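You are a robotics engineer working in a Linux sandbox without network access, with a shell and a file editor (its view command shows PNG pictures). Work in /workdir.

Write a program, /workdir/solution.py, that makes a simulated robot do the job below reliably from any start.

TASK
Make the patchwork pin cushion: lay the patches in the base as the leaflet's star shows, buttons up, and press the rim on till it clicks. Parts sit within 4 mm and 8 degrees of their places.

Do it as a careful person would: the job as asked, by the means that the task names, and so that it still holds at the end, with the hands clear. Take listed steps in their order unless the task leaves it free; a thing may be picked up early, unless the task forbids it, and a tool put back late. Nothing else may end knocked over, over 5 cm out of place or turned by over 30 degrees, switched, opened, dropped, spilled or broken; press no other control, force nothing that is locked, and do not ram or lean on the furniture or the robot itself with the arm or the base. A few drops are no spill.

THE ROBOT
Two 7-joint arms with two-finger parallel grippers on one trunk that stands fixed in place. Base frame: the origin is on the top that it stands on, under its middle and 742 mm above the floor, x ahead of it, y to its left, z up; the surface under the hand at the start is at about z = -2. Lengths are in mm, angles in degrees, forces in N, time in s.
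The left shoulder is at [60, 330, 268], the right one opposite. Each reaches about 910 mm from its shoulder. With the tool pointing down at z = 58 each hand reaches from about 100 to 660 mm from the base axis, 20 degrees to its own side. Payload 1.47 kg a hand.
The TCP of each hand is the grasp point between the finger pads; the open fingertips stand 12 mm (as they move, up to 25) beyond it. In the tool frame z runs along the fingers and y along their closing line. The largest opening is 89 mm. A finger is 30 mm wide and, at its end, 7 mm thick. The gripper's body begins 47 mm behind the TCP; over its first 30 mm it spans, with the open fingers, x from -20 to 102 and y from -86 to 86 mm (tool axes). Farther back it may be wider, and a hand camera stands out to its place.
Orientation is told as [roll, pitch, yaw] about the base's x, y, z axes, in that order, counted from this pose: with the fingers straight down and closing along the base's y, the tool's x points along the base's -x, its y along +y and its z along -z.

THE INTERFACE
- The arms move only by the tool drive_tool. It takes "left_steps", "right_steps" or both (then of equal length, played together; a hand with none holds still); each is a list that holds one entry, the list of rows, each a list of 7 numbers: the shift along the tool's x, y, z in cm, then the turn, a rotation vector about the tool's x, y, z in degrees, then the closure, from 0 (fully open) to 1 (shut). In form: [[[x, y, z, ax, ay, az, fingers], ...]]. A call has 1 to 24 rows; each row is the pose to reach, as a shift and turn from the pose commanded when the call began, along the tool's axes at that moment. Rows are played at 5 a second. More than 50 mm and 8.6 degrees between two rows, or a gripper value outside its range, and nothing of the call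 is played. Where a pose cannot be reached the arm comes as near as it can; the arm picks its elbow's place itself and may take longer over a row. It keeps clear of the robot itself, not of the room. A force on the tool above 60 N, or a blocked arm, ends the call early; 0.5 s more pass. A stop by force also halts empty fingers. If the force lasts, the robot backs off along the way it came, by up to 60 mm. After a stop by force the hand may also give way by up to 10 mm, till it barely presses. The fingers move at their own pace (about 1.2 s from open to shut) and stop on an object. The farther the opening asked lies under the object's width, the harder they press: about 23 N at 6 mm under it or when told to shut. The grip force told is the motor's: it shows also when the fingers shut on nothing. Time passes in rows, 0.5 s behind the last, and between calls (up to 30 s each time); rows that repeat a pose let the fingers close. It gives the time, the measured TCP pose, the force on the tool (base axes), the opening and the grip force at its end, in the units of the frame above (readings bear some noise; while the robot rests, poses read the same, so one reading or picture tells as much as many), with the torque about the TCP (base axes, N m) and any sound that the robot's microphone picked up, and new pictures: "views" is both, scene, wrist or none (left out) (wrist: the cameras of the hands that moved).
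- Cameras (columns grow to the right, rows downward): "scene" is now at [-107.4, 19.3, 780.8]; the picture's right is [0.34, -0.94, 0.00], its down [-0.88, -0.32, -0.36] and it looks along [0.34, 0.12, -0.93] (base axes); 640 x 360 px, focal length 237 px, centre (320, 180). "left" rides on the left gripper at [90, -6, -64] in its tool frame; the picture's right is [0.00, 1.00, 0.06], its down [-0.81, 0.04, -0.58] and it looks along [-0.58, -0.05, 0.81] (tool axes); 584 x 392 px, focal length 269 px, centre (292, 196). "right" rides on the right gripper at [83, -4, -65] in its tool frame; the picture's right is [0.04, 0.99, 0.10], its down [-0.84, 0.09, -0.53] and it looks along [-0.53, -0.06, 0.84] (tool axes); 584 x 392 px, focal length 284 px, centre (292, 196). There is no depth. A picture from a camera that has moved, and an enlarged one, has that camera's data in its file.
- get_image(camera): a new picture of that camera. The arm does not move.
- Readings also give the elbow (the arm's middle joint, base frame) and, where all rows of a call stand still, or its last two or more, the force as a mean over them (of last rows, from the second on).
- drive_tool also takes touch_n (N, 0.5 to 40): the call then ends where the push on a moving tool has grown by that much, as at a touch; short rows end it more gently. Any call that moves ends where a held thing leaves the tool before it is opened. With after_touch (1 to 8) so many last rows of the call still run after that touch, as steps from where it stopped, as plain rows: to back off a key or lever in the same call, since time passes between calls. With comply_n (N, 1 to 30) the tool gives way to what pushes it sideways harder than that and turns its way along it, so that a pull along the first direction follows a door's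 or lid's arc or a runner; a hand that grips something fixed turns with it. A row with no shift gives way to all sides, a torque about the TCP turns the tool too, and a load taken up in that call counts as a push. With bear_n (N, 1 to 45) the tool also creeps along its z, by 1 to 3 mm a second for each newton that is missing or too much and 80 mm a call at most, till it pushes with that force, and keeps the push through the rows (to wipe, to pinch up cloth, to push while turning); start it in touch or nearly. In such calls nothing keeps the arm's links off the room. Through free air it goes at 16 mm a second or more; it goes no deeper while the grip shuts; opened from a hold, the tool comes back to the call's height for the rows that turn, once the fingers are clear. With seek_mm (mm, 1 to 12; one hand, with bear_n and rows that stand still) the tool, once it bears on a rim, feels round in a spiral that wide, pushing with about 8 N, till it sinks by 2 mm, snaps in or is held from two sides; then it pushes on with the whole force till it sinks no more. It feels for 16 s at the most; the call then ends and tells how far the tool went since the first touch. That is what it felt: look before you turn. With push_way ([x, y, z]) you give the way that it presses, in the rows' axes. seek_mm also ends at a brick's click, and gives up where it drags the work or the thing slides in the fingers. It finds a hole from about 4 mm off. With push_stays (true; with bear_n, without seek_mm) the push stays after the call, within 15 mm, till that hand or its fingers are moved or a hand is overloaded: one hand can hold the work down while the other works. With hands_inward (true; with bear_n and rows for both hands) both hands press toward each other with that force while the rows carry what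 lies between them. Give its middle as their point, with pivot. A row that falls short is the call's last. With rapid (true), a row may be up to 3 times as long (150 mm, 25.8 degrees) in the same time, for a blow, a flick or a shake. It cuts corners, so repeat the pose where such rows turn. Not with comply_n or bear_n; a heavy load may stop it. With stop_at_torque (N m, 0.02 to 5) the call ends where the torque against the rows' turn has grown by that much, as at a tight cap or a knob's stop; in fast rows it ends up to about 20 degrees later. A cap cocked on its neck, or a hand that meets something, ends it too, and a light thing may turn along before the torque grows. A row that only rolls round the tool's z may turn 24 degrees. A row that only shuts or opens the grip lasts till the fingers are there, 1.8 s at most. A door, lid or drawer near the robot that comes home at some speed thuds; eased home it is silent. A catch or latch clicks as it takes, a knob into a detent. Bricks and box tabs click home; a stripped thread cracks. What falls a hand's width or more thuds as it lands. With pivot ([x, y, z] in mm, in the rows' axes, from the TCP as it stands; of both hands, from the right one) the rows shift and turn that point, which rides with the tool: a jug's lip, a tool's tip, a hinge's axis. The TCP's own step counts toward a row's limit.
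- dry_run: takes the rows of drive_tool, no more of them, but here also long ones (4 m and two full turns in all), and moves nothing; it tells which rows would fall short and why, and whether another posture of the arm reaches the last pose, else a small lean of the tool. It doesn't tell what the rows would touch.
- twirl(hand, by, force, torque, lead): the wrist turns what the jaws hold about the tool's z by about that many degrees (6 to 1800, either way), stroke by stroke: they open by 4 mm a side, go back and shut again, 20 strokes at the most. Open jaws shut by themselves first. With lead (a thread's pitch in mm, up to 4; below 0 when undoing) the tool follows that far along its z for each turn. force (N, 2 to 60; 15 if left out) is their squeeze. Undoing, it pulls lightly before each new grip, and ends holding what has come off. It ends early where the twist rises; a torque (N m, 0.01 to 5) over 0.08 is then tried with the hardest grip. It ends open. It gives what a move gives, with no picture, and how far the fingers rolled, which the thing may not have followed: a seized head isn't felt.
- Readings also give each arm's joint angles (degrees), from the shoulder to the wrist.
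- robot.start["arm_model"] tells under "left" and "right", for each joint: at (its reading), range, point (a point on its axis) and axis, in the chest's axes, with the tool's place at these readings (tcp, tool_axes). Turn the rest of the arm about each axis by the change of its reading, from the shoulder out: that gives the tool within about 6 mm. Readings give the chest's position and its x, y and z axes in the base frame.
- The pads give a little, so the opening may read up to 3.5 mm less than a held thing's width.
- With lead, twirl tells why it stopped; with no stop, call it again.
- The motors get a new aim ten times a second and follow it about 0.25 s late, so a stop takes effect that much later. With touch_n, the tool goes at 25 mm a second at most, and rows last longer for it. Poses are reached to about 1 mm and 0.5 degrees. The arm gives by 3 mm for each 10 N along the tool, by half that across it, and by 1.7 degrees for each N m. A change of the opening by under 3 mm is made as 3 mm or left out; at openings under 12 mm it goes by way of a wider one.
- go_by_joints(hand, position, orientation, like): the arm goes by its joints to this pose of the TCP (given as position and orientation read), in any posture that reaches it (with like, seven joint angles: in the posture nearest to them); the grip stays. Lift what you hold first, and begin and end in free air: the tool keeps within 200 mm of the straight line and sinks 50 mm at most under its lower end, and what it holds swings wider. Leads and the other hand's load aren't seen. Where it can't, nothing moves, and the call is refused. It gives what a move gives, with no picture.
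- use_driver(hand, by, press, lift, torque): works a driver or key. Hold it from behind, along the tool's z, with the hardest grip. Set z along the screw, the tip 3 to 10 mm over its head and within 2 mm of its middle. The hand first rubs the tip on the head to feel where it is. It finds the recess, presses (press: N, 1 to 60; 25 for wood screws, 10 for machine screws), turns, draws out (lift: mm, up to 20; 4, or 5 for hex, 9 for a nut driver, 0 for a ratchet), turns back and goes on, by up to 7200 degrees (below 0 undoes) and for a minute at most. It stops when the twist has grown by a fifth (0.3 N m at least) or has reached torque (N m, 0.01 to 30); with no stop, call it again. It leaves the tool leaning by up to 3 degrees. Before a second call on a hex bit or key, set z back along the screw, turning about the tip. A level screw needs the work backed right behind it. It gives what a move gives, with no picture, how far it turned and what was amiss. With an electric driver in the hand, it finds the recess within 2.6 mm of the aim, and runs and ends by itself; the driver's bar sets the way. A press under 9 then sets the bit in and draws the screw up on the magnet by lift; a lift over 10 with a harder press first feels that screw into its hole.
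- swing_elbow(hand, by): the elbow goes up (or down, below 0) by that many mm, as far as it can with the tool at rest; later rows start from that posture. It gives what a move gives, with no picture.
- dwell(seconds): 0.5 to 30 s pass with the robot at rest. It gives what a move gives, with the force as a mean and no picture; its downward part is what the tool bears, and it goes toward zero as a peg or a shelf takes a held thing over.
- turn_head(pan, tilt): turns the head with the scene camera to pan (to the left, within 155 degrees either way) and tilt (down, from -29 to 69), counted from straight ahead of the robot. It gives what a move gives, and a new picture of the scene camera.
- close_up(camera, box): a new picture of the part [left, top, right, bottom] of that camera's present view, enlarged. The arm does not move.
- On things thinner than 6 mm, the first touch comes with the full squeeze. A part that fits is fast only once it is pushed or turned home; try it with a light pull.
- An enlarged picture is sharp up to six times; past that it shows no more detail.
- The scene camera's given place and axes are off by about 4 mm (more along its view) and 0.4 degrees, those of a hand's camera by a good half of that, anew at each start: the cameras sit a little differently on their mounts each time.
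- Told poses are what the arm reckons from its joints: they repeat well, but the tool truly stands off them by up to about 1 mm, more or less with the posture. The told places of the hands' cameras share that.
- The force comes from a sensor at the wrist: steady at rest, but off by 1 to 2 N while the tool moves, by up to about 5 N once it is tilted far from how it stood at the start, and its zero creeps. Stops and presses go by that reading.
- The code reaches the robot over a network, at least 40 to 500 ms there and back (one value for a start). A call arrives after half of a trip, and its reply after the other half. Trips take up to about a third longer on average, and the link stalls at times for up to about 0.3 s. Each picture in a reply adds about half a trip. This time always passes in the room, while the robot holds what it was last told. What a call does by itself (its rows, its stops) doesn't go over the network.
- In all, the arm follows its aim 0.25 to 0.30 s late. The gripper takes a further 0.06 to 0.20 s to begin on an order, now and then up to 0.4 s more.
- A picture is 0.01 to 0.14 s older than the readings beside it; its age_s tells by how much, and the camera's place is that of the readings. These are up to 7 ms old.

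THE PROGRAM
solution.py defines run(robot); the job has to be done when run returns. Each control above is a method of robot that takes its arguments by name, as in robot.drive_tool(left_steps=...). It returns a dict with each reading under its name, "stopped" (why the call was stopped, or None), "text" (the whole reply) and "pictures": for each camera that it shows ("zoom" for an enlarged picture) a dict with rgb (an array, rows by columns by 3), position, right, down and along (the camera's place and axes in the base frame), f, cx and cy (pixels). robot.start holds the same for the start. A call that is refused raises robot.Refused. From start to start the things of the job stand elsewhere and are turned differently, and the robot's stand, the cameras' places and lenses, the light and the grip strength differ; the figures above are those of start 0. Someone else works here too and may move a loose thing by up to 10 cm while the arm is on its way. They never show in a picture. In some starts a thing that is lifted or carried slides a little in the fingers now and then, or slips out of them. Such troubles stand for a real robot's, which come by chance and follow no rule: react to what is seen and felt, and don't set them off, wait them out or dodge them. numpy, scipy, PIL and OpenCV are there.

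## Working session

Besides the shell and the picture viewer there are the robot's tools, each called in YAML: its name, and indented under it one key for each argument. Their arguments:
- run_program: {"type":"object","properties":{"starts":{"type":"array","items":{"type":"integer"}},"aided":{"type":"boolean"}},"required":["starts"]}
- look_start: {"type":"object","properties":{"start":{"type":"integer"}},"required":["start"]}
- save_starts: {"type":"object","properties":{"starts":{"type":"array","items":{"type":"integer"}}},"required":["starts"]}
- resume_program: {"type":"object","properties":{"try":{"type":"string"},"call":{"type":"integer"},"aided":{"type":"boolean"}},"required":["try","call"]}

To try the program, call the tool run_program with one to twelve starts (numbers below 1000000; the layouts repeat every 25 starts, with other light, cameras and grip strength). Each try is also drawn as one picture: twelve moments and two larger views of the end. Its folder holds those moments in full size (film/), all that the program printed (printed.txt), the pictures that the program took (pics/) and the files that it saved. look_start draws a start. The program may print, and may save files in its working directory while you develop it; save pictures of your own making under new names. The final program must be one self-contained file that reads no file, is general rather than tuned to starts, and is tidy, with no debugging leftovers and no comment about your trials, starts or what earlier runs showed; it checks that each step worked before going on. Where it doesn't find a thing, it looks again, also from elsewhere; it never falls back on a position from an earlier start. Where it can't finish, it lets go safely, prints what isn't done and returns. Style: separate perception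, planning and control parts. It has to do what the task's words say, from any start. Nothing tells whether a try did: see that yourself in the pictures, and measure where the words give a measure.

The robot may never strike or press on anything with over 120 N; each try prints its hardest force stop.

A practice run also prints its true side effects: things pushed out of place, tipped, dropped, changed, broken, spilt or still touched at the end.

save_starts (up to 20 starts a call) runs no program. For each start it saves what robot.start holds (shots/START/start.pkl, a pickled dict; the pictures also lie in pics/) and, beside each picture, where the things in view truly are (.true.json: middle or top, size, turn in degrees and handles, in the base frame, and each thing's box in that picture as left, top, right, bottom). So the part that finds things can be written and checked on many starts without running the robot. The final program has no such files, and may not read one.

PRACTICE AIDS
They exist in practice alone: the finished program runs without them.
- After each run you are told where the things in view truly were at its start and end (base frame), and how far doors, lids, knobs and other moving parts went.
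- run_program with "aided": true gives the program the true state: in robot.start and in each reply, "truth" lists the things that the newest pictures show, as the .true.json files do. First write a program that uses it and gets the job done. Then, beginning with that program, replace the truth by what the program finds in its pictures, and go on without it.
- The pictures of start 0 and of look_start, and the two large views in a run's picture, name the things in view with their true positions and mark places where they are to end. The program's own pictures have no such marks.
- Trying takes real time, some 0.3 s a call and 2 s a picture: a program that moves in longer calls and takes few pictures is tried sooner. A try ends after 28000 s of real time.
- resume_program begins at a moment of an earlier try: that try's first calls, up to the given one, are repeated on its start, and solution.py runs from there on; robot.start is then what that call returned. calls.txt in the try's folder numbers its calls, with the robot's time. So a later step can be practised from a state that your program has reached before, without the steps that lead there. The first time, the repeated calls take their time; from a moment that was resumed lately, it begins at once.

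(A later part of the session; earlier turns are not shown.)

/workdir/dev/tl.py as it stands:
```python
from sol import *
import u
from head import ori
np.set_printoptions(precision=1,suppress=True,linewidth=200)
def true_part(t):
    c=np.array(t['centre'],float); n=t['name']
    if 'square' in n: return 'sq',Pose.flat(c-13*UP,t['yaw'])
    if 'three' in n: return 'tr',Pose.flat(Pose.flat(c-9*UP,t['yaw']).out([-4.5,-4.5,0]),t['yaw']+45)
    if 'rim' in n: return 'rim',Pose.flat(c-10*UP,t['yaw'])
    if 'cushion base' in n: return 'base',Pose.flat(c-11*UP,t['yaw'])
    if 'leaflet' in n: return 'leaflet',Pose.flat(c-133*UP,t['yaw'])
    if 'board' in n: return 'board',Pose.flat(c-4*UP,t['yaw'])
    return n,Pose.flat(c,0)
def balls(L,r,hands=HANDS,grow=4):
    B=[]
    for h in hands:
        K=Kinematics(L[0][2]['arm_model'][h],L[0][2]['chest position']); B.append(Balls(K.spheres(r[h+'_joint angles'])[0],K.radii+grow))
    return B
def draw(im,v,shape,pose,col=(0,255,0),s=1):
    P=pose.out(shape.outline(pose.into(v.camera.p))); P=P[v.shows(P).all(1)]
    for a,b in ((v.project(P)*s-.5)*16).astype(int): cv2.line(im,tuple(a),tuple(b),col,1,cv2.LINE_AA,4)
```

run_program:
  starts: [100,101,102,103,104,106,108,109,110,111,118,124]
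  aided: true

```text
start 100: the program ran to its end; ended at 667 s after 382 calls; force stops 0; side effects: none; picture: runs/039_start100/film.png
truly, at the start (base frame, mm): square patch middle [403.0, 333.0, 19.0], turned -82.0 degrees; square patch middle [193.0, 492.0, 19.0], turned -92.0 degrees; square patch middle [401.0, 418.0, 19.0], turned -83.0 degrees; square patch middle [86.0, -82.0, 11.0], turned -93.0 degrees; square patch middle [293.0, 495.0, 19.0], turned -91.0 degrees; three-cornered patch middle [192.0, 417.0, 15.0], turned -84.0 degrees; three-cornered patch middle [201.0, 28.0, 15.0], turned -86.0 degrees; three-cornered patch middle [392.0, 505.0, 15.0], turned -91.0 degrees; three-cornered patch middle [291.0, 420.0, 15.0], turned -83.0 degrees; three-cornered patch middle [201.0, 323.0, 15.0], turned 88.0 degrees; three-cornered patch middle [-9.0, -188.0, 7.0], turned 148.0 degrees; three-cornered patch middle [307.0, 327.0, 15.0], turned 90.0 degrees; three-cornered patch middle [413.0, 243.0, 15.0], turned 96.0 degrees; cushion rim middle [360.0, -179.0, 16.0], turned -92.0 degrees; pin cushion leaflet middle [602.0, 233.0, 131.0], turned -87.0 degrees; brown project board middle [308.0, 175.0, 2.0], turned -88.0 degrees
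truly, at the end (base frame, mm): square patch middle [263.0, 175.0, 29.0], turned -89.0 degrees; square patch middle [213.0, 222.0, 29.0], turned -178.0 degrees; square patch middle [313.0, 127.0, 29.0], turned -178.0 degrees; square patch middle [310.0, 224.0, 29.0], turned -88.0 degrees; square patch middle [216.0, 124.0, 29.0], turned -179.0 degrees; three-cornered patch middle [255.0, 217.0, 25.0], turned 2.0 degrees; three-cornered patch middle [306.0, 181.0, 25.0], turned -88.0 degrees; three-cornered patch middle [220.0, 167.0, 25.0], turned 92.0 degrees; three-cornered patch middle [271.0, 132.0, 25.0], turned -178.0 degrees; three-cornered patch middle [317.0, 169.0, 25.0], turned 92.0 degrees; three-cornered patch middle [208.0, 178.0, 25.0], turned -88.0 degrees; three-cornered patch middle [268.0, 227.0, 25.0], turned -178.0 degrees; three-cornered patch middle [257.0, 120.0, 25.0], turned 1.0 degrees; cushion rim middle [263.0, 174.0, 26.0], turned 92.0 degrees
The pin cushion is made.

start 101: the program ran to its end; ended at 592 s after 360 calls; force stops 0; side effects: none; picture: runs/039_start101/film.png
truly, at the start (base frame, mm): square patch middle [456.0, 30.0, 13.0], turned -73.0 degrees; square patch middle [224.0, 155.0, 13.0], turned -83.0 degrees; square patch middle [440.0, 114.0, 13.0], turned -74.0 degrees; square patch middle [322.0, 173.0, 13.0], turned -82.0 degrees; three-cornered patch middle [234.0, 81.0, 9.0], turned -75.0 degrees; three-cornered patch middle [303.0, -303.0, 9.0], turned -77.0 degrees; three-cornered patch middle [419.0, 198.0, 9.0], turned -82.0 degrees; three-cornered patch middle [332.0, 99.0, 9.0], turned -74.0 degrees; three-cornered patch middle [257.0, -11.0, 9.0], turned 97.0 degrees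; three-cornered patch middle [328.0, -396.0, 9.0], turned 104.0 degrees; three-cornered patch middle [362.0, 9.0, 9.0], turned 99.0 degrees; three-cornered patch middle [479.0, -57.0, 9.0], turned 105.0 degrees; cushion rim middle [520.0, -388.0, 10.0], turned -70.0 degrees; pin cushion leaflet middle [660.0, 19.0, 125.0], turned -72.0 degrees; brown project board middle [386.0, -140.0, -3.0], turned -79.0 degrees; weighted cushion base middle [342.0, -149.0, 12.0], turned -79.0 degrees
truly, at the end (base frame, mm): square patch middle [342.0, -148.0, 23.0], turned -79.0 degrees; square patch middle [285.0, -110.0, 23.0], turned -79.0 degrees; square patch middle [380.0, -92.0, 23.0], turned -79.0 degrees; square patch middle [303.0, -205.0, 23.0], turned 10.0 degrees; square patch middle [399.0, -188.0, 23.0], turned -80.0 degrees; three-cornered patch middle [357.0, -190.0, 19.0], turned -169.0 degrees; three-cornered patch middle [383.0, -134.0, 19.0], turned -79.0 degrees; three-cornered patch middle [300.0, -164.0, 19.0], turned 101.0 degrees; three-cornered patch middle [326.0, -108.0, 19.0], turned 11.0 degrees; three-cornered patch middle [338.0, -94.0, 19.0], turned -169.0 degrees; three-cornered patch middle [345.0, -203.0, 19.0], turned 11.0 degrees; three-cornered patch middle [396.0, -145.0, 19.0], turned 100.0 degrees; three-cornered patch middle [287.0, -154.0, 19.0], turned -79.0 degrees; cushion rim middle [342.0, -149.0, 20.0], turned -169.0 degrees
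The pin cushion is made.

start 102: the program ran to its end; ended at 721 s after 440 calls; force stops 0; side effects: none; picture: runs/039_start102/film.png
truly, at the start (base frame, mm): square patch middle [469.0, 128.0, 14.0], turned -43.0 degrees; square patch middle [584.0, -333.0, 14.0], turned 74.0 degrees; square patch middle [400.0, -212.0, 14.0], turned 83.0 degrees; square patch middle [864.0, 228.0, 6.0], turned -107.0 degrees; square patch middle [487.0, -312.0, 14.0], turned 75.0 degrees; three-cornered patch middle [604.0, -261.0, 10.0], turned 82.0 degrees; three-cornered patch middle [687.0, 120.0, 10.0], turned 80.0 degrees; three-cornered patch middle [258.0, -273.0, 2.0], turned 41.0 degrees; three-cornered patch middle [506.0, -240.0, 10.0], turned 83.0 degrees; three-cornered patch middle [617.0, -167.0, 10.0], turned -106.0 degrees; three-cornered patch middle [927.0, 301.0, 2.0], turned -23.0 degrees; three-cornered patch middle [513.0, -146.0, 10.0], turned -104.0 degrees; three-cornered patch middle [430.0, -39.0, 10.0], turned -98.0 degrees; cushion rim middle [515.0, 272.0, 11.0], turned -107.0 degrees; pin cushion leaflet middle [249.0, -12.0, 126.0], turned 82.0 degrees; brown project board middle [548.0, 2.0, -2.0], turned 78.0 degrees
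truly, at the end (base frame, mm): square patch middle [592.0, -8.0, 24.0], turned -11.0 degrees; square patch middle [555.0, 50.0, 24.0], turned 78.0 degrees; square patch middle [534.0, -45.0, 24.0], turned 78.0 degrees; square patch middle [649.0, 30.0, 24.0], turned 167.0 degrees; square patch middle [630.0, -64.0, 24.0], turned 78.0 degrees; three-cornered patch middle [636.0, -10.0, 20.0], turned -102.0 degrees; three-cornered patch middle [595.0, 36.0, 20.0], turned -12.0 degrees; three-cornered patch middle [590.0, -51.0, 20.0], turned 168.0 degrees; three-cornered patch middle [549.0, -4.0, 20.0], turned 78.0 degrees; three-cornered patch middle [540.0, 11.0, 20.0], turned -101.0 degrees; three-cornered patch middle [610.0, 44.0, 20.0], turned 167.0 degrees; three-cornered patch middle [573.0, -59.0, 20.0], turned -12.0 degrees; three-cornered patch middle [645.0, -24.0, 20.0], turned 78.0 degrees; cushion rim middle [592.0, -8.0, 21.0], turned -12.0 degrees
Setback: a blue patch lies otherwise than planned for
Setback: a cream patch lies otherwise than planned for
The pin cushion is made.

start 103: the program ran to its end; ended at 261 s after 146 calls; force stops 0; side effects: none; picture: runs/039_start103/film.png
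truly, at the start (base frame, mm): square patch middle [478.0, 212.0, 17.0], turned -90.0 degrees; square patch middle [290.0, 396.0, 17.0], turned -100.0 degrees; square patch middle [486.0, 296.0, 17.0], turned -91.0 degrees; square patch middle [70.0, -204.0, 9.0], turned -11.0 degrees; square patch middle [390.0, 386.0, 17.0], turned -99.0 degrees; three-cornered patch middle [279.0, 323.0, 13.0], turned -92.0 degrees; three-cornered patch middle [237.0, -65.0, 13.0], turned -94.0 degrees; three-cornered patch middle [489.0, 383.0, 13.0], turned -99.0 degrees; three-cornered patch middle [378.0, 313.0, 13.0], turned -91.0 degrees; three-cornered patch middle [276.0, 228.0, 13.0], turned 80.0 degrees; three-cornered patch middle [-36.0, -216.0, 5.0], turned -56.0 degrees; three-cornered patch middle [381.0, 218.0, 13.0], turned 82.0 degrees; three-cornered patch middle [475.0, 121.0, 13.0], turned 88.0 degrees; cushion rim middle [398.0, -276.0, 14.0], turned 11.0 degrees; weighted cushion base middle [318.0, 72.0, 15.0], turned -96.0 degrees; brown project board middle [363.0, 68.0, 0.0], turned -96.0 degrees
truly, at the end (base frame, mm): square patch middle [478.0, 212.0, 17.0], turned -90.0 degrees; square patch middle [275.0, 125.0, 27.0], turned -5.0 degrees; square patch middle [371.0, 116.0, 27.0], turned -96.0 degrees; square patch middle [70.0, -204.0, 9.0], turned -11.0 degrees; square patch middle [361.0, 19.0, 27.0], turned -95.0 degrees; three-cornered patch middle [279.0, 323.0, 13.0], turned -92.0 degrees; three-cornered patch middle [237.0, -65.0, 13.0], turned -94.0 degrees; three-cornered patch middle [489.0, 383.0, 13.0], turned -99.0 degrees; three-cornered patch middle [378.0, 313.0, 13.0], turned -91.0 degrees; three-cornered patch middle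 [276.0, 228.0, 13.0], turned 80.0 degrees; three-cornered patch middle [-36.0, -216.0, 5.0], turned -56.0 degrees; three-cornered patch middle [381.0, 218.0, 13.0], turned 82.0 degrees; three-cornered patch middle [475.0, 121.0, 13.0], turned 88.0 degrees; cushion rim middle [398.0, -276.0, 14.0], turned 11.0 degrees
Setback: the right arm fell short
Setback: the right arm fell short
Setback: the right arm fell short
Setback: the right arm fell short
Setback: the right arm fell short
Setback: the right arm fell short
Setback: the right arm fell short
Setback: the right arm fell short
Setback: the right arm fell short
Setback: the right arm fell short
Not done: the rim has not clicked; parts not laid: 1 x blue, 4 x red, 4 x cream, 1 x yellow, 1 x rim.

start 104: the program ran to its end; ended at 927 s after 542 calls; force stops 0; side effects: none; picture: runs/039_start104/film.png
truly, at the start (base frame, mm): square patch middle [412.0, 234.0, 13.0], turned -74.0 degrees; square patch middle [180.0, 359.0, 13.0], turned -84.0 degrees; square patch middle [396.0, 318.0, 13.0], turned -75.0 degrees; square patch middle [151.0, -221.0, 5.0], turned -132.0 degrees; square patch middle [279.0, 377.0, 13.0], turned -83.0 degrees; three-cornered patch middle [190.0, 285.0, 9.0], turned -76.0 degrees; three-cornered patch middle [258.0, -99.0, 9.0], turned -78.0 degrees; three-cornered patch middle [375.0, 402.0, 9.0], turned -83.0 degrees; three-cornered patch middle [288.0, 303.0, 9.0], turned -75.0 degrees; three-cornered patch middle [213.0, 194.0, 9.0], turned 96.0 degrees; three-cornered patch middle [193.0, -341.0, 1.0], turned -140.0 degrees; three-cornered patch middle [318.0, 213.0, 9.0], turned 98.0 degrees; three-cornered patch middle [435.0, 146.0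, 9.0], turned 104.0 degrees; cushion rim middle [483.0, -205.0, 10.0], turned 37.0 degrees; pin cushion leaflet middle [620.0, 186.0, 125.0], turned -84.0 degrees; brown project board middle [341.0, 63.0, -4.0], turned -80.0 degrees
truly, at the end (base frame, mm): square patch middle [412.0, 234.0, 13.0], turned -74.0 degrees; square patch middle [258.0, -2.0, 23.0], turned 100.0 degrees; square patch middle [336.0, 112.0, 23.0], turned -79.0 degrees; square patch middle [354.0, 16.0, 23.0], turned -80.0 degrees; square patch middle [240.0, 93.0, 23.0], turned 10.0 degrees; three-cornered patch middle [261.0, 41.0, 19.0], turned 100.0 degrees; three-cornered patch middle [334.0, 70.0, 19.0], turned -80.0 degrees; three-cornered patch middle [310.0, 20.0, 19.0], turned -172.0 degrees; three-cornered patch middle [283.0, 89.0, 19.0], turned 10.0 degrees; three-cornered patch middle [300.0, 0.0, 19.0], turned 10.0 degrees; three-cornered patch middle [290.0, 100.0, 26.0], turned -162.0 degrees; three-cornered patch middle [351.0, 58.0, 19.0], turned 100.0 degrees; three-cornered patch middle [242.0, 51.0, 19.0], turned -78.0 degrees; cushion rim middle [483.0, -205.0, 10.0], turned 37.0 degrees
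Setback: a cream patch does not go into its place
Setback: a cream patch slipped out of the fingers
Setback: a cream patch is not where it was seen
Setback: a cream patch is nowhere to be seen
Setback: a cream patch is not where it was seen
Setback: a cream patch is nowhere to be seen
Setback: a cream patch is nowhere to be seen
Setback: a cream patch is nowhere to be seen
Setback: a cream patch is nowhere to be seen
Setback: a cream patch is nowhere to be seen
Setback: a cream patch is nowhere to be seen
Setback: a cream patch is nowhere to be seen
Not done: the rim has not clicked; parts not laid: 1 x cream, 1 x yellow, 1 x rim.

start 106: the program ran to its end; ended at 680 s after 391 calls; force stops 0; side effects: none; picture: runs/039_start106/film.png
truly, at the start (base frame, mm): square patch middle [388.0, -101.0, 15.0], turned 82.0 degrees; square patch middle [545.0, -312.0, 15.0], turned 72.0 degrees; square patch middle [367.0, -183.0, 15.0], turned 81.0 degrees; square patch middle [919.0, 184.0, 7.0], turned 160.0 degrees; square patch middle [448.0, -287.0, 15.0], turned 73.0 degrees; three-cornered patch middle [568.0, -240.0, 11.0], turned 80.0 degrees; three-cornered patch middle [668.0, 136.0, 11.0], turned 78.0 degrees; three-cornered patch middle [350.0, -268.0, 11.0], turned 73.0 degrees; three-cornered patch middle [471.0, -215.0, 11.0], turned 81.0 degrees; three-cornered patch middle [585.0, -148.0, 11.0], turned -108.0 degrees; three-cornered patch middle [853.0, 323.0, 3.0], turned 2.0 degrees; three-cornered patch middle [482.0, -121.0, 11.0], turned -106.0 degrees; three-cornered patch middle [404.0, -11.0, 11.0], turned -100.0 degrees; cushion rim middle [519.0, 305.0, 12.0], turned 77.0 degrees; pin cushion leaflet middle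 [225.0, 4.0, 127.0], turned 77.0 degrees; brown project board middle [524.0, 24.0, -1.0], turned 76.0 degrees
truly, at the end (base frame, mm): square patch middle [568.0, 13.0, 25.0], turned 76.0 degrees; square patch middle [532.0, 73.0, 25.0], turned 76.0 degrees; square patch middle [509.0, -22.0, 25.0], turned 75.0 degrees; square patch middle [627.0, 48.0, 25.0], turned 76.0 degrees; square patch middle [603.0, -46.0, 25.0], turned 75.0 degrees; three-cornered patch middle [611.0, 9.0, 21.0], turned -104.0 degrees; three-cornered patch middle [524.0, 17.0, 21.0], turned 76.0 degrees; three-cornered patch middle [562.0, -31.0, 21.0], turned 166.0 degrees; three-cornered patch middle [572.0, 55.0, 21.0], turned -14.0 degrees; three-cornered patch middle [619.0, -7.0, 21.0], turned 77.0 degrees; three-cornered patch middle [587.0, 64.0, 21.0], turned 166.0 degrees; three-cornered patch middle [517.0, 34.0, 21.0], turned -104.0 degrees; three-cornered patch middle [548.0, -39.0, 21.0], turned -14.0 degrees; cushion rim middle [568.0, 13.0, 22.0], turned 166.0 degrees
Setback: stopped in row 4 (left hand): the held thing left the tool; the commanded pose is now the measured one
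Setback: a yellow patch slipped out of the fingers
The pin cushion is made.

start 108: the program ran to its end; ended at 763 s after 414 calls; force stops 0; side effects: none; picture: runs/039_start108/film.png
truly, at the start (base frame, mm): square patch middle [390.0, 227.0, 12.0], turned -77.0 degrees; square patch middle [165.0, 364.0, 12.0], turned -87.0 degrees; square patch middle [379.0, 311.0, 12.0], turned -78.0 degrees; square patch middle [33.0, -214.0, 4.0], turned -54.0 degrees; square patch middle [264.0, 377.0, 12.0], turned -86.0 degrees; three-cornered patch middle [171.0, 290.0, 8.0], turned -79.0 degrees; three-cornered patch middle [219.0, -97.0, 8.0], turned -81.0 degrees; three-cornered patch middle [362.0, 397.0, 8.0], turned -86.0 degrees; three-cornered patch middle [270.0, 303.0, 8.0], turned -78.0 degrees; three-cornered patch middle [189.0, 197.0, 8.0], turned 93.0 degrees; three-cornered patch middle [122.0, -217.0, 0.0], turned 73.0 degrees; three-cornered patch middle [295.0, 211.0, 8.0], turned 95.0 degrees; three-cornered patch middle [408.0, 138.0, 8.0], turned 101.0 degrees; cushion rim middle [431.0, -176.0, 9.0], turned 101.0 degrees; pin cushion leaflet middle [569.0, 194.0, 124.0], turned -79.0 degrees; brown project board middle [311.0, 60.0, -5.0], turned -83.0 degrees
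truly, at the end (base frame, mm): square patch middle [267.0, 53.0, 22.0], turned -83.0 degrees; square patch middle [321.0, 13.0, 22.0], turned 7.0 degrees; square patch middle [224.0, 0.0, 22.0], turned -83.0 degrees; square patch middle [211.0, 97.0, 22.0], turned -173.0 degrees; square patch middle [308.0, 109.0, 22.0], turned 8.0 degrees; three-cornered patch middle [253.0, 95.0, 18.0], turned 8.0 degrees; three-cornered patch middle [280.0, 12.0, 18.0], turned -173.0 degrees; three-cornered patch middle [224.0, 42.0, 18.0], turned 97.0 degrees; three-cornered patch middle [309.0, 66.0, 18.0], turned -82.0 degrees; three-cornered patch middle [266.0, 110.0, 18.0], turned -172.0 degrees; three-cornered patch middle [211.0, 55.0, 18.0], turned -82.0 degrees; three-cornered patch middle [321.0, 54.0, 18.0], turned 96.0 degrees; three-cornered patch middle [266.0, 0.0, 18.0], turned 7.0 degrees; cushion rim middle [266.0, 55.0, 19.0], turned 7.0 degrees
Setback: the right arm fell short
The pin cushion is made.

start 109: the program ran to its end; ended at 656 s after 373 calls; force stops 0; side effects: none; picture: runs/039_start109/film.png
truly, at the start (base frame, mm): square patch middle [413.0, 198.0, 14.0], turned 30.0 degrees; square patch middle [582.0, -246.0, 14.0], turned 79.0 degrees; square patch middle [388.0, -141.0, 14.0], turned 88.0 degrees; square patch middle [900.0, 314.0, 6.0], turned 139.0 degrees; square patch middle [483.0, -234.0, 14.0], turned 80.0 degrees; three-cornered patch middle [595.0, -173.0, 10.0], turned 87.0 degrees; three-cornered patch middle [646.0, 214.0, 10.0], turned 85.0 degrees; three-cornered patch middle [383.0, -228.0, 10.0], turned 80.0 degrees; three-cornered patch middle [496.0, -160.0, 10.0], turned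 88.0 degrees; three-cornered patch middle [601.0, -78.0, 10.0], turned -101.0 degrees; three-cornered patch middle [753.0, 302.0, 2.0], turned -116.0 degrees; three-cornered patch middle [495.0, -66.0, 10.0], turned -99.0 degrees; three-cornered patch middle [404.0, 34.0, 10.0], turned -93.0 degrees; cushion rim middle [467.0, 360.0, 11.0], turned 82.0 degrees; pin cushion leaflet middle [213.0, -3.0, 126.0], turned 89.0 degrees; brown project board middle [518.0, 84.0, -3.0], turned 83.0 degrees
truly, at the end (base frame, mm): square patch middle [563.0, 79.0, 24.0], turned -7.0 degrees; square patch middle [520.0, 133.0, 24.0], turned 83.0 degrees; square patch middle [508.0, 37.0, 24.0], turned 83.0 degrees; square patch middle [617.0, 121.0, 24.0], turned -8.0 degrees; square patch middle [605.0, 24.0, 24.0], turned 83.0 degrees; three-cornered patch middle [564.0, 35.0, 20.0], turned 173.0 degrees; three-cornered patch middle [518.0, 78.0, 20.0], turned 83.0 degrees; three-cornered patch middle [606.0, 80.0, 20.0], turned -97.0 degrees; three-cornered patch middle [561.0, 123.0, 20.0], turned -7.0 degrees; three-cornered patch middle [549.0, 27.0, 20.0], turned -7.0 degrees; three-cornered patch middle [614.0, 64.0, 20.0], turned 81.0 degrees; three-cornered patch middle [510.0, 92.0, 20.0], turned -97.0 degrees; three-cornered patch middle [576.0, 131.0, 20.0], turned 173.0 degrees; cushion rim middle [563.0, 79.0, 21.0], turned 173.0 degrees
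Setback: a blue patch lies otherwise than planned for
Setback: a cream patch lies otherwise than planned for
The pin cushion is made.

start 110: the program ran to its end; ended at 666 s after 406 calls; force stops 0; side effects: none; picture: runs/039_start110/film.png
truly, at the start (base frame, mm): square patch middle [454.0, 160.0, 15.0], turned -85.0 degrees; square patch middle [251.0, 327.0, 15.0], turned -95.0 degrees; square patch middle [455.0, 245.0, 15.0], turned -86.0 degrees; square patch middle [-1.0, -224.0, 7.0], turned 86.0 degrees; square patch middle [351.0, 326.0, 15.0], turned -94.0 degrees; three-cornered patch middle [246.0, 253.0, 11.0], turned -87.0 degrees; three-cornered patch middle [180.0, -206.0, 3.0], turned 168.0 degrees; three-cornered patch middle [450.0, 332.0, 11.0], turned -94.0 degrees; three-cornered patch middle [346.0, 252.0, 11.0], turned -86.0 degrees; three-cornered patch middle [252.0, 158.0, 11.0], turned 85.0 degrees; three-cornered patch middle [96.0, -231.0, 3.0], turned 96.0 degrees; three-cornered patch middle [358.0, 158.0, 11.0], turned 87.0 degrees; three-cornered patch middle [460.0, 70.0, 11.0], turned 93.0 degrees; cushion rim middle [447.0, -304.0, 11.0], turned -5.0 degrees; brown project board middle [353.0, 6.0, -2.0], turned -91.0 degrees; weighted cushion base middle [308.0, 7.0, 13.0], turned -91.0 degrees
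truly, at the end (base frame, mm): square patch middle [308.0, 6.0, 25.0], turned -91.0 degrees; square patch middle [260.0, 55.0, 25.0], turned -92.0 degrees; square patch middle [357.0, 55.0, 25.0], turned -91.0 degrees; square patch middle [258.0, -42.0, 25.0], turned 180.0 degrees; square patch middle [356.0, -43.0, 25.0], turned -91.0 degrees; three-cornered patch middle [301.0, 50.0, 21.0], turned -1.0 degrees; three-cornered patch middle [313.0, -38.0, 21.0], turned 179.0 degrees; three-cornered patch middle [264.0, 1.0, 21.0], turned 90.0 degrees; three-cornered patch middle [351.0, 13.0, 21.0], turned -91.0 degrees; three-cornered patch middle [254.0, 14.0, 21.0], turned -92.0 degrees; three-cornered patch middle [316.0, 59.0, 21.0], turned 179.0 degrees; three-cornered patch middle [362.0, -2.0, 21.0], turned 90.0 degrees; three-cornered patch middle [300.0, -48.0, 21.0], turned -1.0 degrees; cushion rim middle [308.0, 6.0, 22.0], turned -91.0 degrees
Setback: the right arm fell short
Setback: the right arm fell short
Setback: the rim lies otherwise than planned for
The pin cushion is made.

start 111: the program ran to its end; ended at 752 s after 417 calls; force stops 0; side effects: none; picture: runs/039_start111/film.png
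truly, at the start (base frame, mm): square patch middle [336.0, -167.0, 14.0], turned 36.0 degrees; square patch middle [297.0, -427.0, 14.0], turned 26.0 degrees; square patch middle [263.0, -210.0, 14.0], turned 35.0 degrees; square patch middle [906.0, -355.0, 6.0], turned -93.0 degrees; square patch middle [246.0, -341.0, 14.0], turned 27.0 degrees; three-cornered patch middle [363.0, -393.0, 10.0], turned 34.0 degrees; three-cornered patch middle [672.0, -291.0, 2.0], turned 61.0 degrees; three-cornered patch middle [190.0, -258.0, 10.0], turned 27.0 degrees; three-cornered patch middle [313.0, -307.0, 10.0], turned 35.0 degrees; three-cornered patch middle [441.0, -340.0, 10.0], turned -154.0 degrees; three-cornered patch middle [890.0, -189.0, 2.0], turned -72.0 degrees; three-cornered patch middle [387.0, -249.0, 10.0], turned -152.0 degrees; three-cornered patch middle [411.0, -116.0, 10.0], turned -146.0 degrees; cushion rim middle [756.0, 5.0, 11.0], turned -9.0 degrees; pin cushion leaflet middle [357.0, 74.0, 126.0], turned 27.0 degrees; brown project board middle [520.0, -176.0, -3.0], turned 30.0 degrees
truly, at the end (base frame, mm): square patch middle [542.0, -215.0, 24.0], turned 32.0 degrees; square patch middle [525.0, -281.0, 24.0], turned 30.0 degrees; square patch middle [476.0, -197.0, 24.0], turned 30.0 degrees; square patch middle [610.0, -232.0, 24.0], turned -60.0 degrees; square patch middle [561.0, -148.0, 24.0], turned 120.0 degrees; three-cornered patch middle [577.0, -186.0, 20.0], turned -60.0 degrees; three-cornered patch middle [515.0, -180.0, 20.0], turned 31.0 degrees; three-cornered patch middle [571.0, -248.0, 20.0], turned -150.0 degrees; three-cornered patch middle [508.0, -241.0, 20.0], turned 120.0 degrees; three-cornered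 patch middle [492.0, -236.0, 20.0], turned -60.0 degrees; three-cornered patch middle [592.0, -194.0, 20.0], turned 120.0 degrees; three-cornered patch middle [522.0, -165.0, 20.0], turned -150.0 degrees; three-cornered patch middle [563.0, -264.0, 20.0], turned 28.0 degrees; cushion rim middle [543.0, -215.0, 21.0], turned -150.0 degrees; crank pencil sharpener crank middle [-89.0, 800.0, 106.0], turned to 0.0 degrees (shut 0.0, open 360.0); crank pencil sharpener middle [-117.0, 848.0, 58.0], turned -60.0 degrees
truly, parts that move: hole punch lever turns from 0 (shut) to 60 (open) degrees: -0 at the start, -0 to -0 on the way, -0 at the end; crank pencil sharpener crank turns from 0 (shut) to 360 (open) degrees: 0 at the start, 0 to 0 on the way, 0 at the end
Setback: the right arm fell short
Setback: a red patch is not where it was seen
Setback: the right arm fell short
The pin cushion is made.

start 118: the program ran to its end; ended at 638 s after 377 calls; force stops 0; side effects: none; picture: runs/039_start118/film.png
truly, at the start (base frame, mm): square patch middle [459.0, 330.0, 16.0], turned -85.0 degrees; square patch middle [258.0, 500.0, 16.0], turned -95.0 degrees; square patch middle [461.0, 415.0, 16.0], turned -86.0 degrees; square patch middle [15.0, -206.0, 9.0], turned -106.0 degrees; square patch middle [358.0, 498.0, 16.0], turned -94.0 degrees; three-cornered patch middle [252.0, 425.0, 12.0], turned -87.0 degrees; three-cornered patch middle [241.0, 36.0, 12.0], turned -89.0 degrees; three-cornered patch middle [458.0, 502.0, 12.0], turned -94.0 degrees; three-cornered patch middle [352.0, 423.0, 12.0], turned -86.0 degrees; three-cornered patch middle [257.0, 331.0, 12.0], turned 85.0 degrees; three-cornered patch middle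 [126.0, -178.0, 4.0], turned 21.0 degrees; three-cornered patch middle [363.0, 329.0, 12.0], turned 87.0 degrees; three-cornered patch middle [464.0, 240.0, 12.0], turned 93.0 degrees; cushion rim middle [406.0, -111.0, 13.0], turned -82.0 degrees; pin cushion leaflet middle [646.0, 270.0, 128.0], turned -95.0 degrees; weighted cushion base middle [311.0, 179.0, 15.0], turned -91.0 degrees
truly, at the end (base frame, mm): square patch middle [312.0, 179.0, 26.0], turned -91.0 degrees; square patch middle [261.0, 131.0, 26.0], turned 178.0 degrees; square patch middle [359.0, 129.0, 26.0], turned 178.0 degrees; square patch middle [263.0, 229.0, 26.0], turned 89.0 degrees; square patch middle [360.0, 226.0, 26.0], turned -91.0 degrees; three-cornered patch middle [269.0, 173.0, 22.0], turned 89.0 degrees; three-cornered patch middle [354.0, 182.0, 22.0], turned -91.0 degrees; three-cornered patch middle [304.0, 221.0, 22.0], turned -1.0 degrees; three-cornered patch middle [316.0, 136.0, 22.0], turned 179.0 degrees; three-cornered patch middle [366.0, 171.0, 22.0], turned 89.0 degrees; three-cornered patch middle [257.0, 187.0, 22.0], turned -91.0 degrees; three-cornered patch middle [318.0, 233.0, 22.0], turned 179.0 degrees; three-cornered patch middle [305.0, 124.0, 22.0], turned -1.0 degrees; cushion rim middle [311.0, 179.0, 23.0], turned 178.0 degrees
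The pin cushion is made.

start 124: the program ran to its end; ended at 949 s after 497 calls; force stops 2, the hardest at 150 N; side effects: none; picture: runs/039_start124/film.png
truly, at the start (base frame, mm): square patch middle [418.0, 265.0, 11.0], turned -74.0 degrees; square patch middle [187.0, 392.0, 11.0], turned -84.0 degrees; square patch middle [403.0, 349.0, 11.0], turned -75.0 degrees; square patch middle [219.0, -169.0, 5.0], turned -7.0 degrees; square patch middle [286.0, 409.0, 11.0], turned -83.0 degrees; three-cornered patch middle [197.0, 318.0, 7.0], turned -76.0 degrees; three-cornered patch middle [188.0, -8.0, -1.0], turned -32.0 degrees; three-cornered patch middle [382.0, 433.0, 7.0], turned -83.0 degrees; three-cornered patch middle [295.0, 335.0, 7.0], turned -75.0 degrees; three-cornered patch middle [219.0, 226.0, 7.0], turned 96.0 degrees; three-cornered patch middle [163.0, -344.0, -1.0], turned -119.0 degrees; three-cornered patch middle [324.0, 245.0, 7.0], turned 98.0 degrees; cushion rim middle [499.0, -211.0, 7.0], turned -52.0 degrees; pin cushion leaflet middle [593.0, 225.0, 123.0], turned -79.0 degrees; weighted cushion base middle [303.0, 87.0, 9.0], turned -80.0 degrees; brown project board middle [347.0, 95.0, -6.0], turned -80.0 degrees
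truly, at the end (base frame, mm): square patch middle [417.0, 265.0, 11.0], turned -74.0 degrees; square patch middle [245.0, 126.0, 21.0], turned 10.0 degrees; square patch middle [358.0, 47.0, 21.0], turned -170.0 degrees; square patch middle [262.0, 31.0, 21.0], turned 99.0 degrees; square patch middle [341.0, 143.0, 21.0], turned 10.0 degrees; three-cornered patch middle [338.0, 98.0, 17.0], turned -82.0 degrees; three-cornered patch middle [314.0, 51.0, 17.0], turned -172.0 degrees; three-cornered patch middle [265.0, 73.0, 17.0], turned 98.0 degrees; three-cornered patch middle [288.0, 122.0, 17.0], turned 10.0 degrees; three-cornered patch middle [356.0, 89.0, 17.0], turned 100.0 degrees; three-cornered patch middle [247.0, 83.0, 17.0], turned -80.0 degrees; three-cornered patch middle [304.0, 32.0, 17.0], turned 9.0 degrees; cushion rim middle [498.0, -212.0, 7.0], turned -52.0 degrees
truly, parts that move: hole punch lever turns from 0 (shut) to 60 (open) degrees: -0 at the start, -0 to -0 on the way, -0 at the end
Setback: the right arm fell short
Setback: a cream patch is nowhere to be seen
Setback: a cream patch is nowhere to be seen
Setback: the place is out of reach
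Setback: the place is out of reach
Setback: the place is out of reach
Setback: a cream patch is nowhere to be seen
Setback: a cream patch is nowhere to be seen
Setback: a cream patch is nowhere to be seen
Setback: a cream patch is nowhere to be seen
Setback: a cream patch is nowhere to be seen
Not done: the rim has not clicked; parts not laid: 1 x cream, 1 x yellow, 1 x rim.
```

```bash
cd /workdir && grep -nE "STOP|PRINT|look_out|survey|visit failed" runs/039_start124/trace.txt | cut -c1-260; python3 dev/ev.py 039 | cut -c1-12,150-; cat src/44_plan.py
```

```text
1:#16 14s survey <611.1 229.4 1.1 y-79.3 t0.0> <612.9 230.3 -0.5 y-79.8 t0.0> ['blue', 'cream']
2:#20 45s look_out [ 140. -360.   15.] 6 ['blue', 'cream']
3:#25 55s look_out [170. 390.  15.] 15 ['cream']
4:#37 62s survey <610.8 229.5 1.3 y-79.3 t0.0> <612.7 230.2 -0.3 y-79.8 t0.0> ['cream']
126:#220 383s look_out [  50. -300.   15.] 8 ['cream']
127:#222 387s look_out [ 80. 300.  15.] 10 ['cream']
143:#249 431s look_out [470. 300.  15.] 29 ['cream']
144:#251 436s look_out [80.  0. 15.] 30 ['cream']
160:#273 471s look_out [  50. -390.   15.] 3 ['cream']
161:#275 474s look_out [ 230. -480.   15.] 19 ['cream']
165:#279 486s PRINT Setback: the right arm fell short
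166:#285 500s look_out [500. 150.  15.] 31 ['cream']
167:#287 504s look_out [ 110. -270.   15.] 10 ['cream']
189:#334 595s look_out [500. 450.  15.] 18 ['cream']
190:#336 597s look_out [530.  30.  15.] 31 ['cream']
191:#338 602s look_out [-10.   0.  15.] 14 ['cream']
192:#351 611s survey <602.7 228.0 -12.5 y-79.0 t0.0> <608.2 228.9 -17.7 y-79.2 t0.0> ['cream']
193:#351 611s PRINT Setback: a cream patch is nowhere to be seen
194:#354 638s look_out [740. 330.  15.] 3 ['cream']
195:#357 644s look_out [650. 480.  15.] 5 ['cream']
196:#359 648s look_out [230. 540.  15.] 18 ['cream']
197:#370 653s survey <603.2 228.0 -12.8 y-79.1 t0.0> <608.4 229.0 -17.8 y-79.2 t0.0> ['cream']
198:#370 653s PRINT Setback: a cream patch is nowhere to be seen
199:#373 681s look_out [740.  30.  15.] 4 []
200:#373 681s PRINT Setback: the place is out of reach
201:#379 693s look_out [770. 150.  15.] 2 []
202:#379 693s PRINT Setback: the place is out of reach
203:#384 704s look_out [740.   0.  15.] 9 []
204:#384 704s PRINT Setback: the place is out of reach
205:#389 717s look_out [770. 180.  15.] 4 ['cream']
206:#392 722s look_out [650. -60.  15.] 21 ['cream']
207:#394 727s look_out [530.  60.  15.] 34 ['cream']
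208:#406 736s survey <602.6 228.0 -12.5 y-79.0 t0.0> <608.2 228.9 -17.7 y-79.2 t0.0> ['cream']
209:#406 736s PRINT Setback: a cream patch is nowhere to be seen
210:#409 763s look_out [ 20. 360.  15.] 4 ['cream']
211:#414 773s look_out [710. 300.  15.] 1 ['cream']
212:#416 778s STOP go_by_joints stopped (left hand): the force on the tool passed its limit at 150 N (the readings are from after the stop); the commanded pose is now the measured one
213:#416 778s visit failed stopped (left hand): the force on the tool passed its limit at 150 N (the readings are from after the stop); the commanded pose is now the measured one [   4.8   10.3   -3.2  110.5   18.1   71.5 -131.1]
214:#417 780s STOP go_by_joints stopped (left hand): the force on the tool passed its limit at 68 N (the readings are from after the stop); the commanded pose is now the measured one
215:#417 780s visit failed stopped (left hand): the force on the tool passed its limit at 68 N (the readings are from after the stop); the commanded pose is now the measured one [   6.8   19.4   -0.6   96.9   10.5   81.1 -152. ]
216:#419 781s look_out [500. 210.  15.] 31 ['cream']
217:#431 787s survey <588.0 212.4 -13.9 y-80.1 t0.0> <592.3 212.8 -17.5 y-80.1 t0.0> ['cream']
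218:#431 787s PRINT Setback: a cream patch is nowhere to be seen
219:#435 814s look_out [ 50. 270.  15.] 12 ['cream']
220:#437 820s look_out [230. 690.  15.] 17 ['cream']
221:#439 823s look_out [500. 420.  15.] 18 ['cream']
222:#451 830s survey <588.0 212.4 -13.9 y-80.1 t0.0> <592.3 212.8 -17.5 y-80.1 t0.0> ['cream']
223:#451 830s PRINT Setback: a cream patch is nowhere to be seen
224:#455 859s look_out [50. 30. 15.] 29 ['cream']
225:#458 865s look_out [890.  60.  15.] 2 ['cream']
226:#464 875s look_out [410. 690.  15.] 8 ['cream']
227:#476 880s survey <588.1 212.4 -13.9 y-80.1 t0.0> <592.2 212.8 -17.5 y-80.1 t0.0> ['cream']
228:#476 880s PRINT Setback: a cream patch is nowhere to be seen
229:#479 909s look_out [ 80. 390.  15.] 4 ['cream']
230:#481 913s look_out [470. 330.  15.] 28 ['cream']
231:#483 918s look_out [-10. -30.  15.] 8 ['cream']
232:#497 928s survey <588.1 212.4 -14.0 y-80.1 t0.0> <592.3 212.8 -17.5 y-80.1 t0.0> ['cream']
233:#497 928s PRINT Setback: a cream patch is nowhere to be seen
235:#497 928s PRINT Not done: the rim has not clicked; parts not laid: 1 x cream, 1 x yellow, 1 x rim.
039_start100 -0 -1°) MAX 2.5
039_start101-0 -1 0°) MAX 2.6
039_start1020 0 1°) MAX 2.8
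039_start103
039_start104 | y  MAX 9.1
039_start106 0°) MAX 2.9
039_start1082 0°) MAX 3.7
039_start109(0 0 0°) MAX 3.4
039_start1100 0°) MAX 2.7
039_start111-0 2°) MAX 3.0
039_start1181 -0 1°) MAX 3.2
blue [ 0.5  
red [-1.4  0
cream [ 1.2 
yellow [ 0.2


LIFT = 68.0    # how far over its resting place a part is looked at and carried
TIP_GAP = 1.2  # between gripping fingers and the top of the patch
RIM_ASIDE = 5.5  # how far beside its place, both ways, the rim is set on the wall
RUN_UP = 9.0   # how far from the rim the fingers start to shove it
SIDES = (0.0, 90.0, 180.0, 270.0)


def parked(joints, shoulder=25.0):
    """The posture in which an arm waits, upright and turned outwards."""
    return np.array([shoulder, -18.0, max(-90.0 - shoulder, -165.0), 92.0, 0.0, 80.0,
                     np.clip(joints[6], -90.0, 90.0)])


@dataclass(frozen=True, eq=False)
class Grip:
    """A way to hold a part: the tool's pose in the part's frame."""
    tool: Pose
    cost: float
    exact: bool  # whether the part can go straight into the cushion when it is held like this

    def approach(self, pose):
        """The tool's pose before it moves in on a part that lies at this pose."""
        return (pose @ self.tool).backed(LIFT / max(-self.tool.R[2, 2], 0.55))


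def button_grips(shape):
    """Grips on the button; when the tool leans, the fingers' lower corners take it."""
    grips = []
    for pitch, yaw in itertools.product((0, -12, 15, 30, 42, 52, 62), range(-180, 180, 15)):
        corner = [-FINGER_HALF * np.clip(pitch / 42.0, -1.0, 1.0), 0.0, FINGER_TIP]
        tool = Pose.tool(np.zeros(3), yaw + 180.0, pitch)
        lowest = tool.out([[x, 0.0, FINGER_TIP] for x in (-FINGER_HALF, FINGER_HALF)])[:, 2].min()
        tool = tool.moved(at_height(-tool.out(corner), PATCH_TOP + TIP_GAP - lowest))
        # Beside a triangle the fingers have room only when they close along its long side.
        fits = shape is SQUARE or abs(wrap(yaw, 180.0)) <= 15
        awry = 0.0 if shape is SQUARE else 1.0 * min(abs(wrap(yaw, 180.0)), 15) + 50.0 * (abs(yaw) > 90)
        grips.append(Grip(tool, 2.5 * abs(pitch) + 30.0 * (pitch < 0) + awry, fits and pitch <= 30))
    return grips


def rim_grips():
    """Grips across a bar, at the stretch where no button will stand near it."""
    return [Grip(Pose.flat(np.zeros(3), side) @ Pose.tool((-19.5, BAR_MIDDLE, RIM_TOP + FINGER_TIP - 8.0), yaw),
                 0.0 if yaw else 40.0, True)
            for side in SIDES for yaw in (0, 180)]


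@dataclass(frozen=True, eq=False)
class Visit:
    """A hand, pose and posture for the station of this index."""
    hand: str
    pose: Pose
    posture: np.ndarray
    index: int
    cost: float


@dataclass(frozen=True, eq=False)
class Transfer:
    """How a part is to be moved: picked from where, held how, and to which poses."""
    pick: Visit
    grip: Grip
    targets: list
    cost: float


class Planner:
    """Chooses hands, grips, postures and ways for the scene as it is known."""

    def __init__(self, kinematics, scene):
        self.kinematics, self.scene = kinematics, scene
        self.shunned = []  # hands and postures in which the work could not go on

    def room(self, hand, joints, load=np.zeros((0, 3)), alone=False):
        """The room of one arm; `alone` reckons with the other arm parked."""
        other = HANDS[1 - HANDS.index(hand)]
        arm = self.kinematics[other]
        posture = parked(joints[other]) if alone else joints[other]
        bulk = Balls(arm.spheres(posture)[0], arm.radii + 20.0 * (arm.links == 0))
        return Room(self.kinematics[hand], self.scene, bulk, load)

    def handy(self, place):
        """Whether a hand can come straight down on a place, turned any way."""
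        reaches = [apart(place, arm.shoulder) for arm in self.kinematics.values()]
        return place[0] > 170.0 and 225.0 < min(reaches) < 560.0

    def visits(self, joints, stations, hands=HANDS, load=np.zeros((0, 3))):
        """The visits to those stations (high pose, low pose, cost) that are in reach, best first."""
        found = []
        for hand in hands:
            room = self.room(hand, joints, load, alone=True)
            for index, (high, low, extra) in enumerate(stations):
                postures, costs = room.ways_in(high, low)
                if len(load):  # the wrist must not turn over with something in the fingers
                    steady = np.abs(postures[:, 4] - joints[hand][4]) < 100.0
                    postures, costs = postures[steady], costs[steady]
                if len(postures):
                    costs = costs + extra + 0.3 * travel(joints[hand], postures)[0]
                    costs += sum(300.0 * (travel(posture, postures)[0] < 25.0)
                                 for its_hand, posture in self.shunned if its_hand == hand)
                    found.append(Visit(hand, high, postures[costs.argmin()], index, costs.min()))
        return sorted(found, key=lambda visit: visit.cost)

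    def deliveries(self, hand, joints, shape, hold, targets):
        """Visits that bring a held part to any of the targets; hold is the tool in its frame."""
        stations = [(hover_pose(shape, target, hold), target @ hold, 0.0) for target in targets]
        return self.visits(joints, stations, [hand], load_points(shape, hold))

    def transfers(self, joints, part, targets, exact):
        """The best ways to move a part to one of the targets, or to its like by a turn."""
        grips = rim_grips() if part.kind == "rim" else button_grips(part.shape)
        grips = [grip for grip in grips if grip.exact or not exact]
        targets = [target.spun(yaw) for target in targets for yaw in np.arange(0, 360, part.shape.period)]
        stations = [(grip.approach(part.pose), part.pose @ grip.tool, grip.cost) for grip in grips]
        found = []
        for pick in self.visits(joints, stations):
            if len(found) >= 4 and pick.cost + 30.0 > min(transfer.cost for transfer in found):
                break
            grip, then = grips[pick.index], {**joints, pick.hand: pick.posture}
            for end in self.deliveries(pick.hand, then, part.shape, grip.tool, targets)[:1]:
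                swing = max(0.0, travel(pick.posture, end.posture)[0, 0] - 110.0)
                found.append(Transfer(pick, grip, targets, pick.cost + end.cost + 2.0 * swing))
        return sorted(found, key=lambda transfer: transfer.cost)

    def looks(self, joints, point, distance, first_yaw=0.0):
        """Visits from which a hand's camera has a clear view of a point."""
        bodies = self.scene.fixtures() + [Balls(arm.spheres(joints[hand])[0, :5], arm.radii[:5])
                                          for hand, arm in self.kinematics.items()]
        around = point + at_height(circle(40.0, 6), 0.0)
        stations = []
        for pitch, yaw in itertools.product((20.0, 45.0), np.arange(0.0, 360.0, 30.0) + first_yaw):
            tool = Pose.tool(point, yaw, pitch)
            tool = tool.moved(-tool.R @ (HAND_CAMERA + distance * CLEAR_SIGHT))
            covered = hidden(around, tool.out(HAND_CAMERA), bodies).sum()
            stations.append((tool, tool, pitch + 60.0 * covered))
        return self.visits(joints, stations)

    def descents(self, joints, tools, hands=HANDS):
        """Visits from which a hand can come straight down to one of some poses."""
        return self.visits(joints, [(tool.raised(LIFT), tool, 0.0) for tool in tools], hands)

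    def shoves(self, joints, side, overhang):
        """Visits from which the fingers come down beside the rim, at one side of the base."""
        place = at_height((RIM_HALF + overhang + RUN_UP + FINGER_HALF) * direction(side),
                          BASE_FLOOR + 4.0 + FINGER_TIP)
        return self.descents(joints, [self.scene.base @ Pose.tool(place, side + yaw) for yaw in (0, 180)])

    def handy_corner(self, joints):
        """Towards the corner of the base from whose two sides the rim is easiest to shove."""
        costs = {side: min((visit.cost for visit in self.shoves(joints, side, RIM_ASIDE)), default=np.inf)
                 for side in SIDES}
        return direction(min(SIDES[::2], key=costs.get)) + direction(min(SIDES[1::2], key=costs.get))

    def presses(self, joints):
        """Pairs of visits, one for each hand, over opposite spots of the rim, best first."""
        pairs = []
        for way in direction(np.arange(0.0, 360.0, 45.0)):
            spot, choices = (BAR_MIDDLE + 3.0) * way / np.abs(way).max(), []
            for hand, place in zip(HANDS, at_height([spot, -spot], RIM_SEAT + RIM_TOP + FINGER_TIP)):
                tools = [self.scene.base @ Pose.tool(place, yaw) for yaw in range(0, 360, 45)]
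                choices.append(self.descents(joints, tools, [hand]))
            pairs += [pair for pair in itertools.product(*choices) if self.clearance(*pair) > 40.0]
        return sorted(pairs, key=lambda pair: sum(visit.cost for visit in pair) - self.clearance(*pair))

    def clearance(self, *visits):
        """The room between the two arms at a visit of each."""
        arms = [self.kinematics[visit.hand] for visit in visits]
        spheres = [arm.spheres(visit.posture)[0] for arm, visit in zip(arms, visits)]
        return (Balls(spheres[0], arms[0].radii).distance(spheres[1]) - arms[1].radii).min()

    def route(self, hand, joints, goal, load=np.zeros((0, 3))):
        return Router(self.room(hand, joints, load), joints[hand], goal).route()


def load_points(shape, hold):
    """A held part's lower outline in the tool's frame."""
    return hold.into(at_height(shape.plan[:24, 0], 0.0))


def hover_pose(shape, target, hold):
    """The tool's pose over a target; the rim is held aside, or it would hide the base's walls."""
    aside = 34.0 * np.sign(hold.out(HAND_CAMERA)) if shape is SHAPES["rim"] else np.zeros(3)
    return target @ hold.moved(at_height(aside, LIFT - 10.0))
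```

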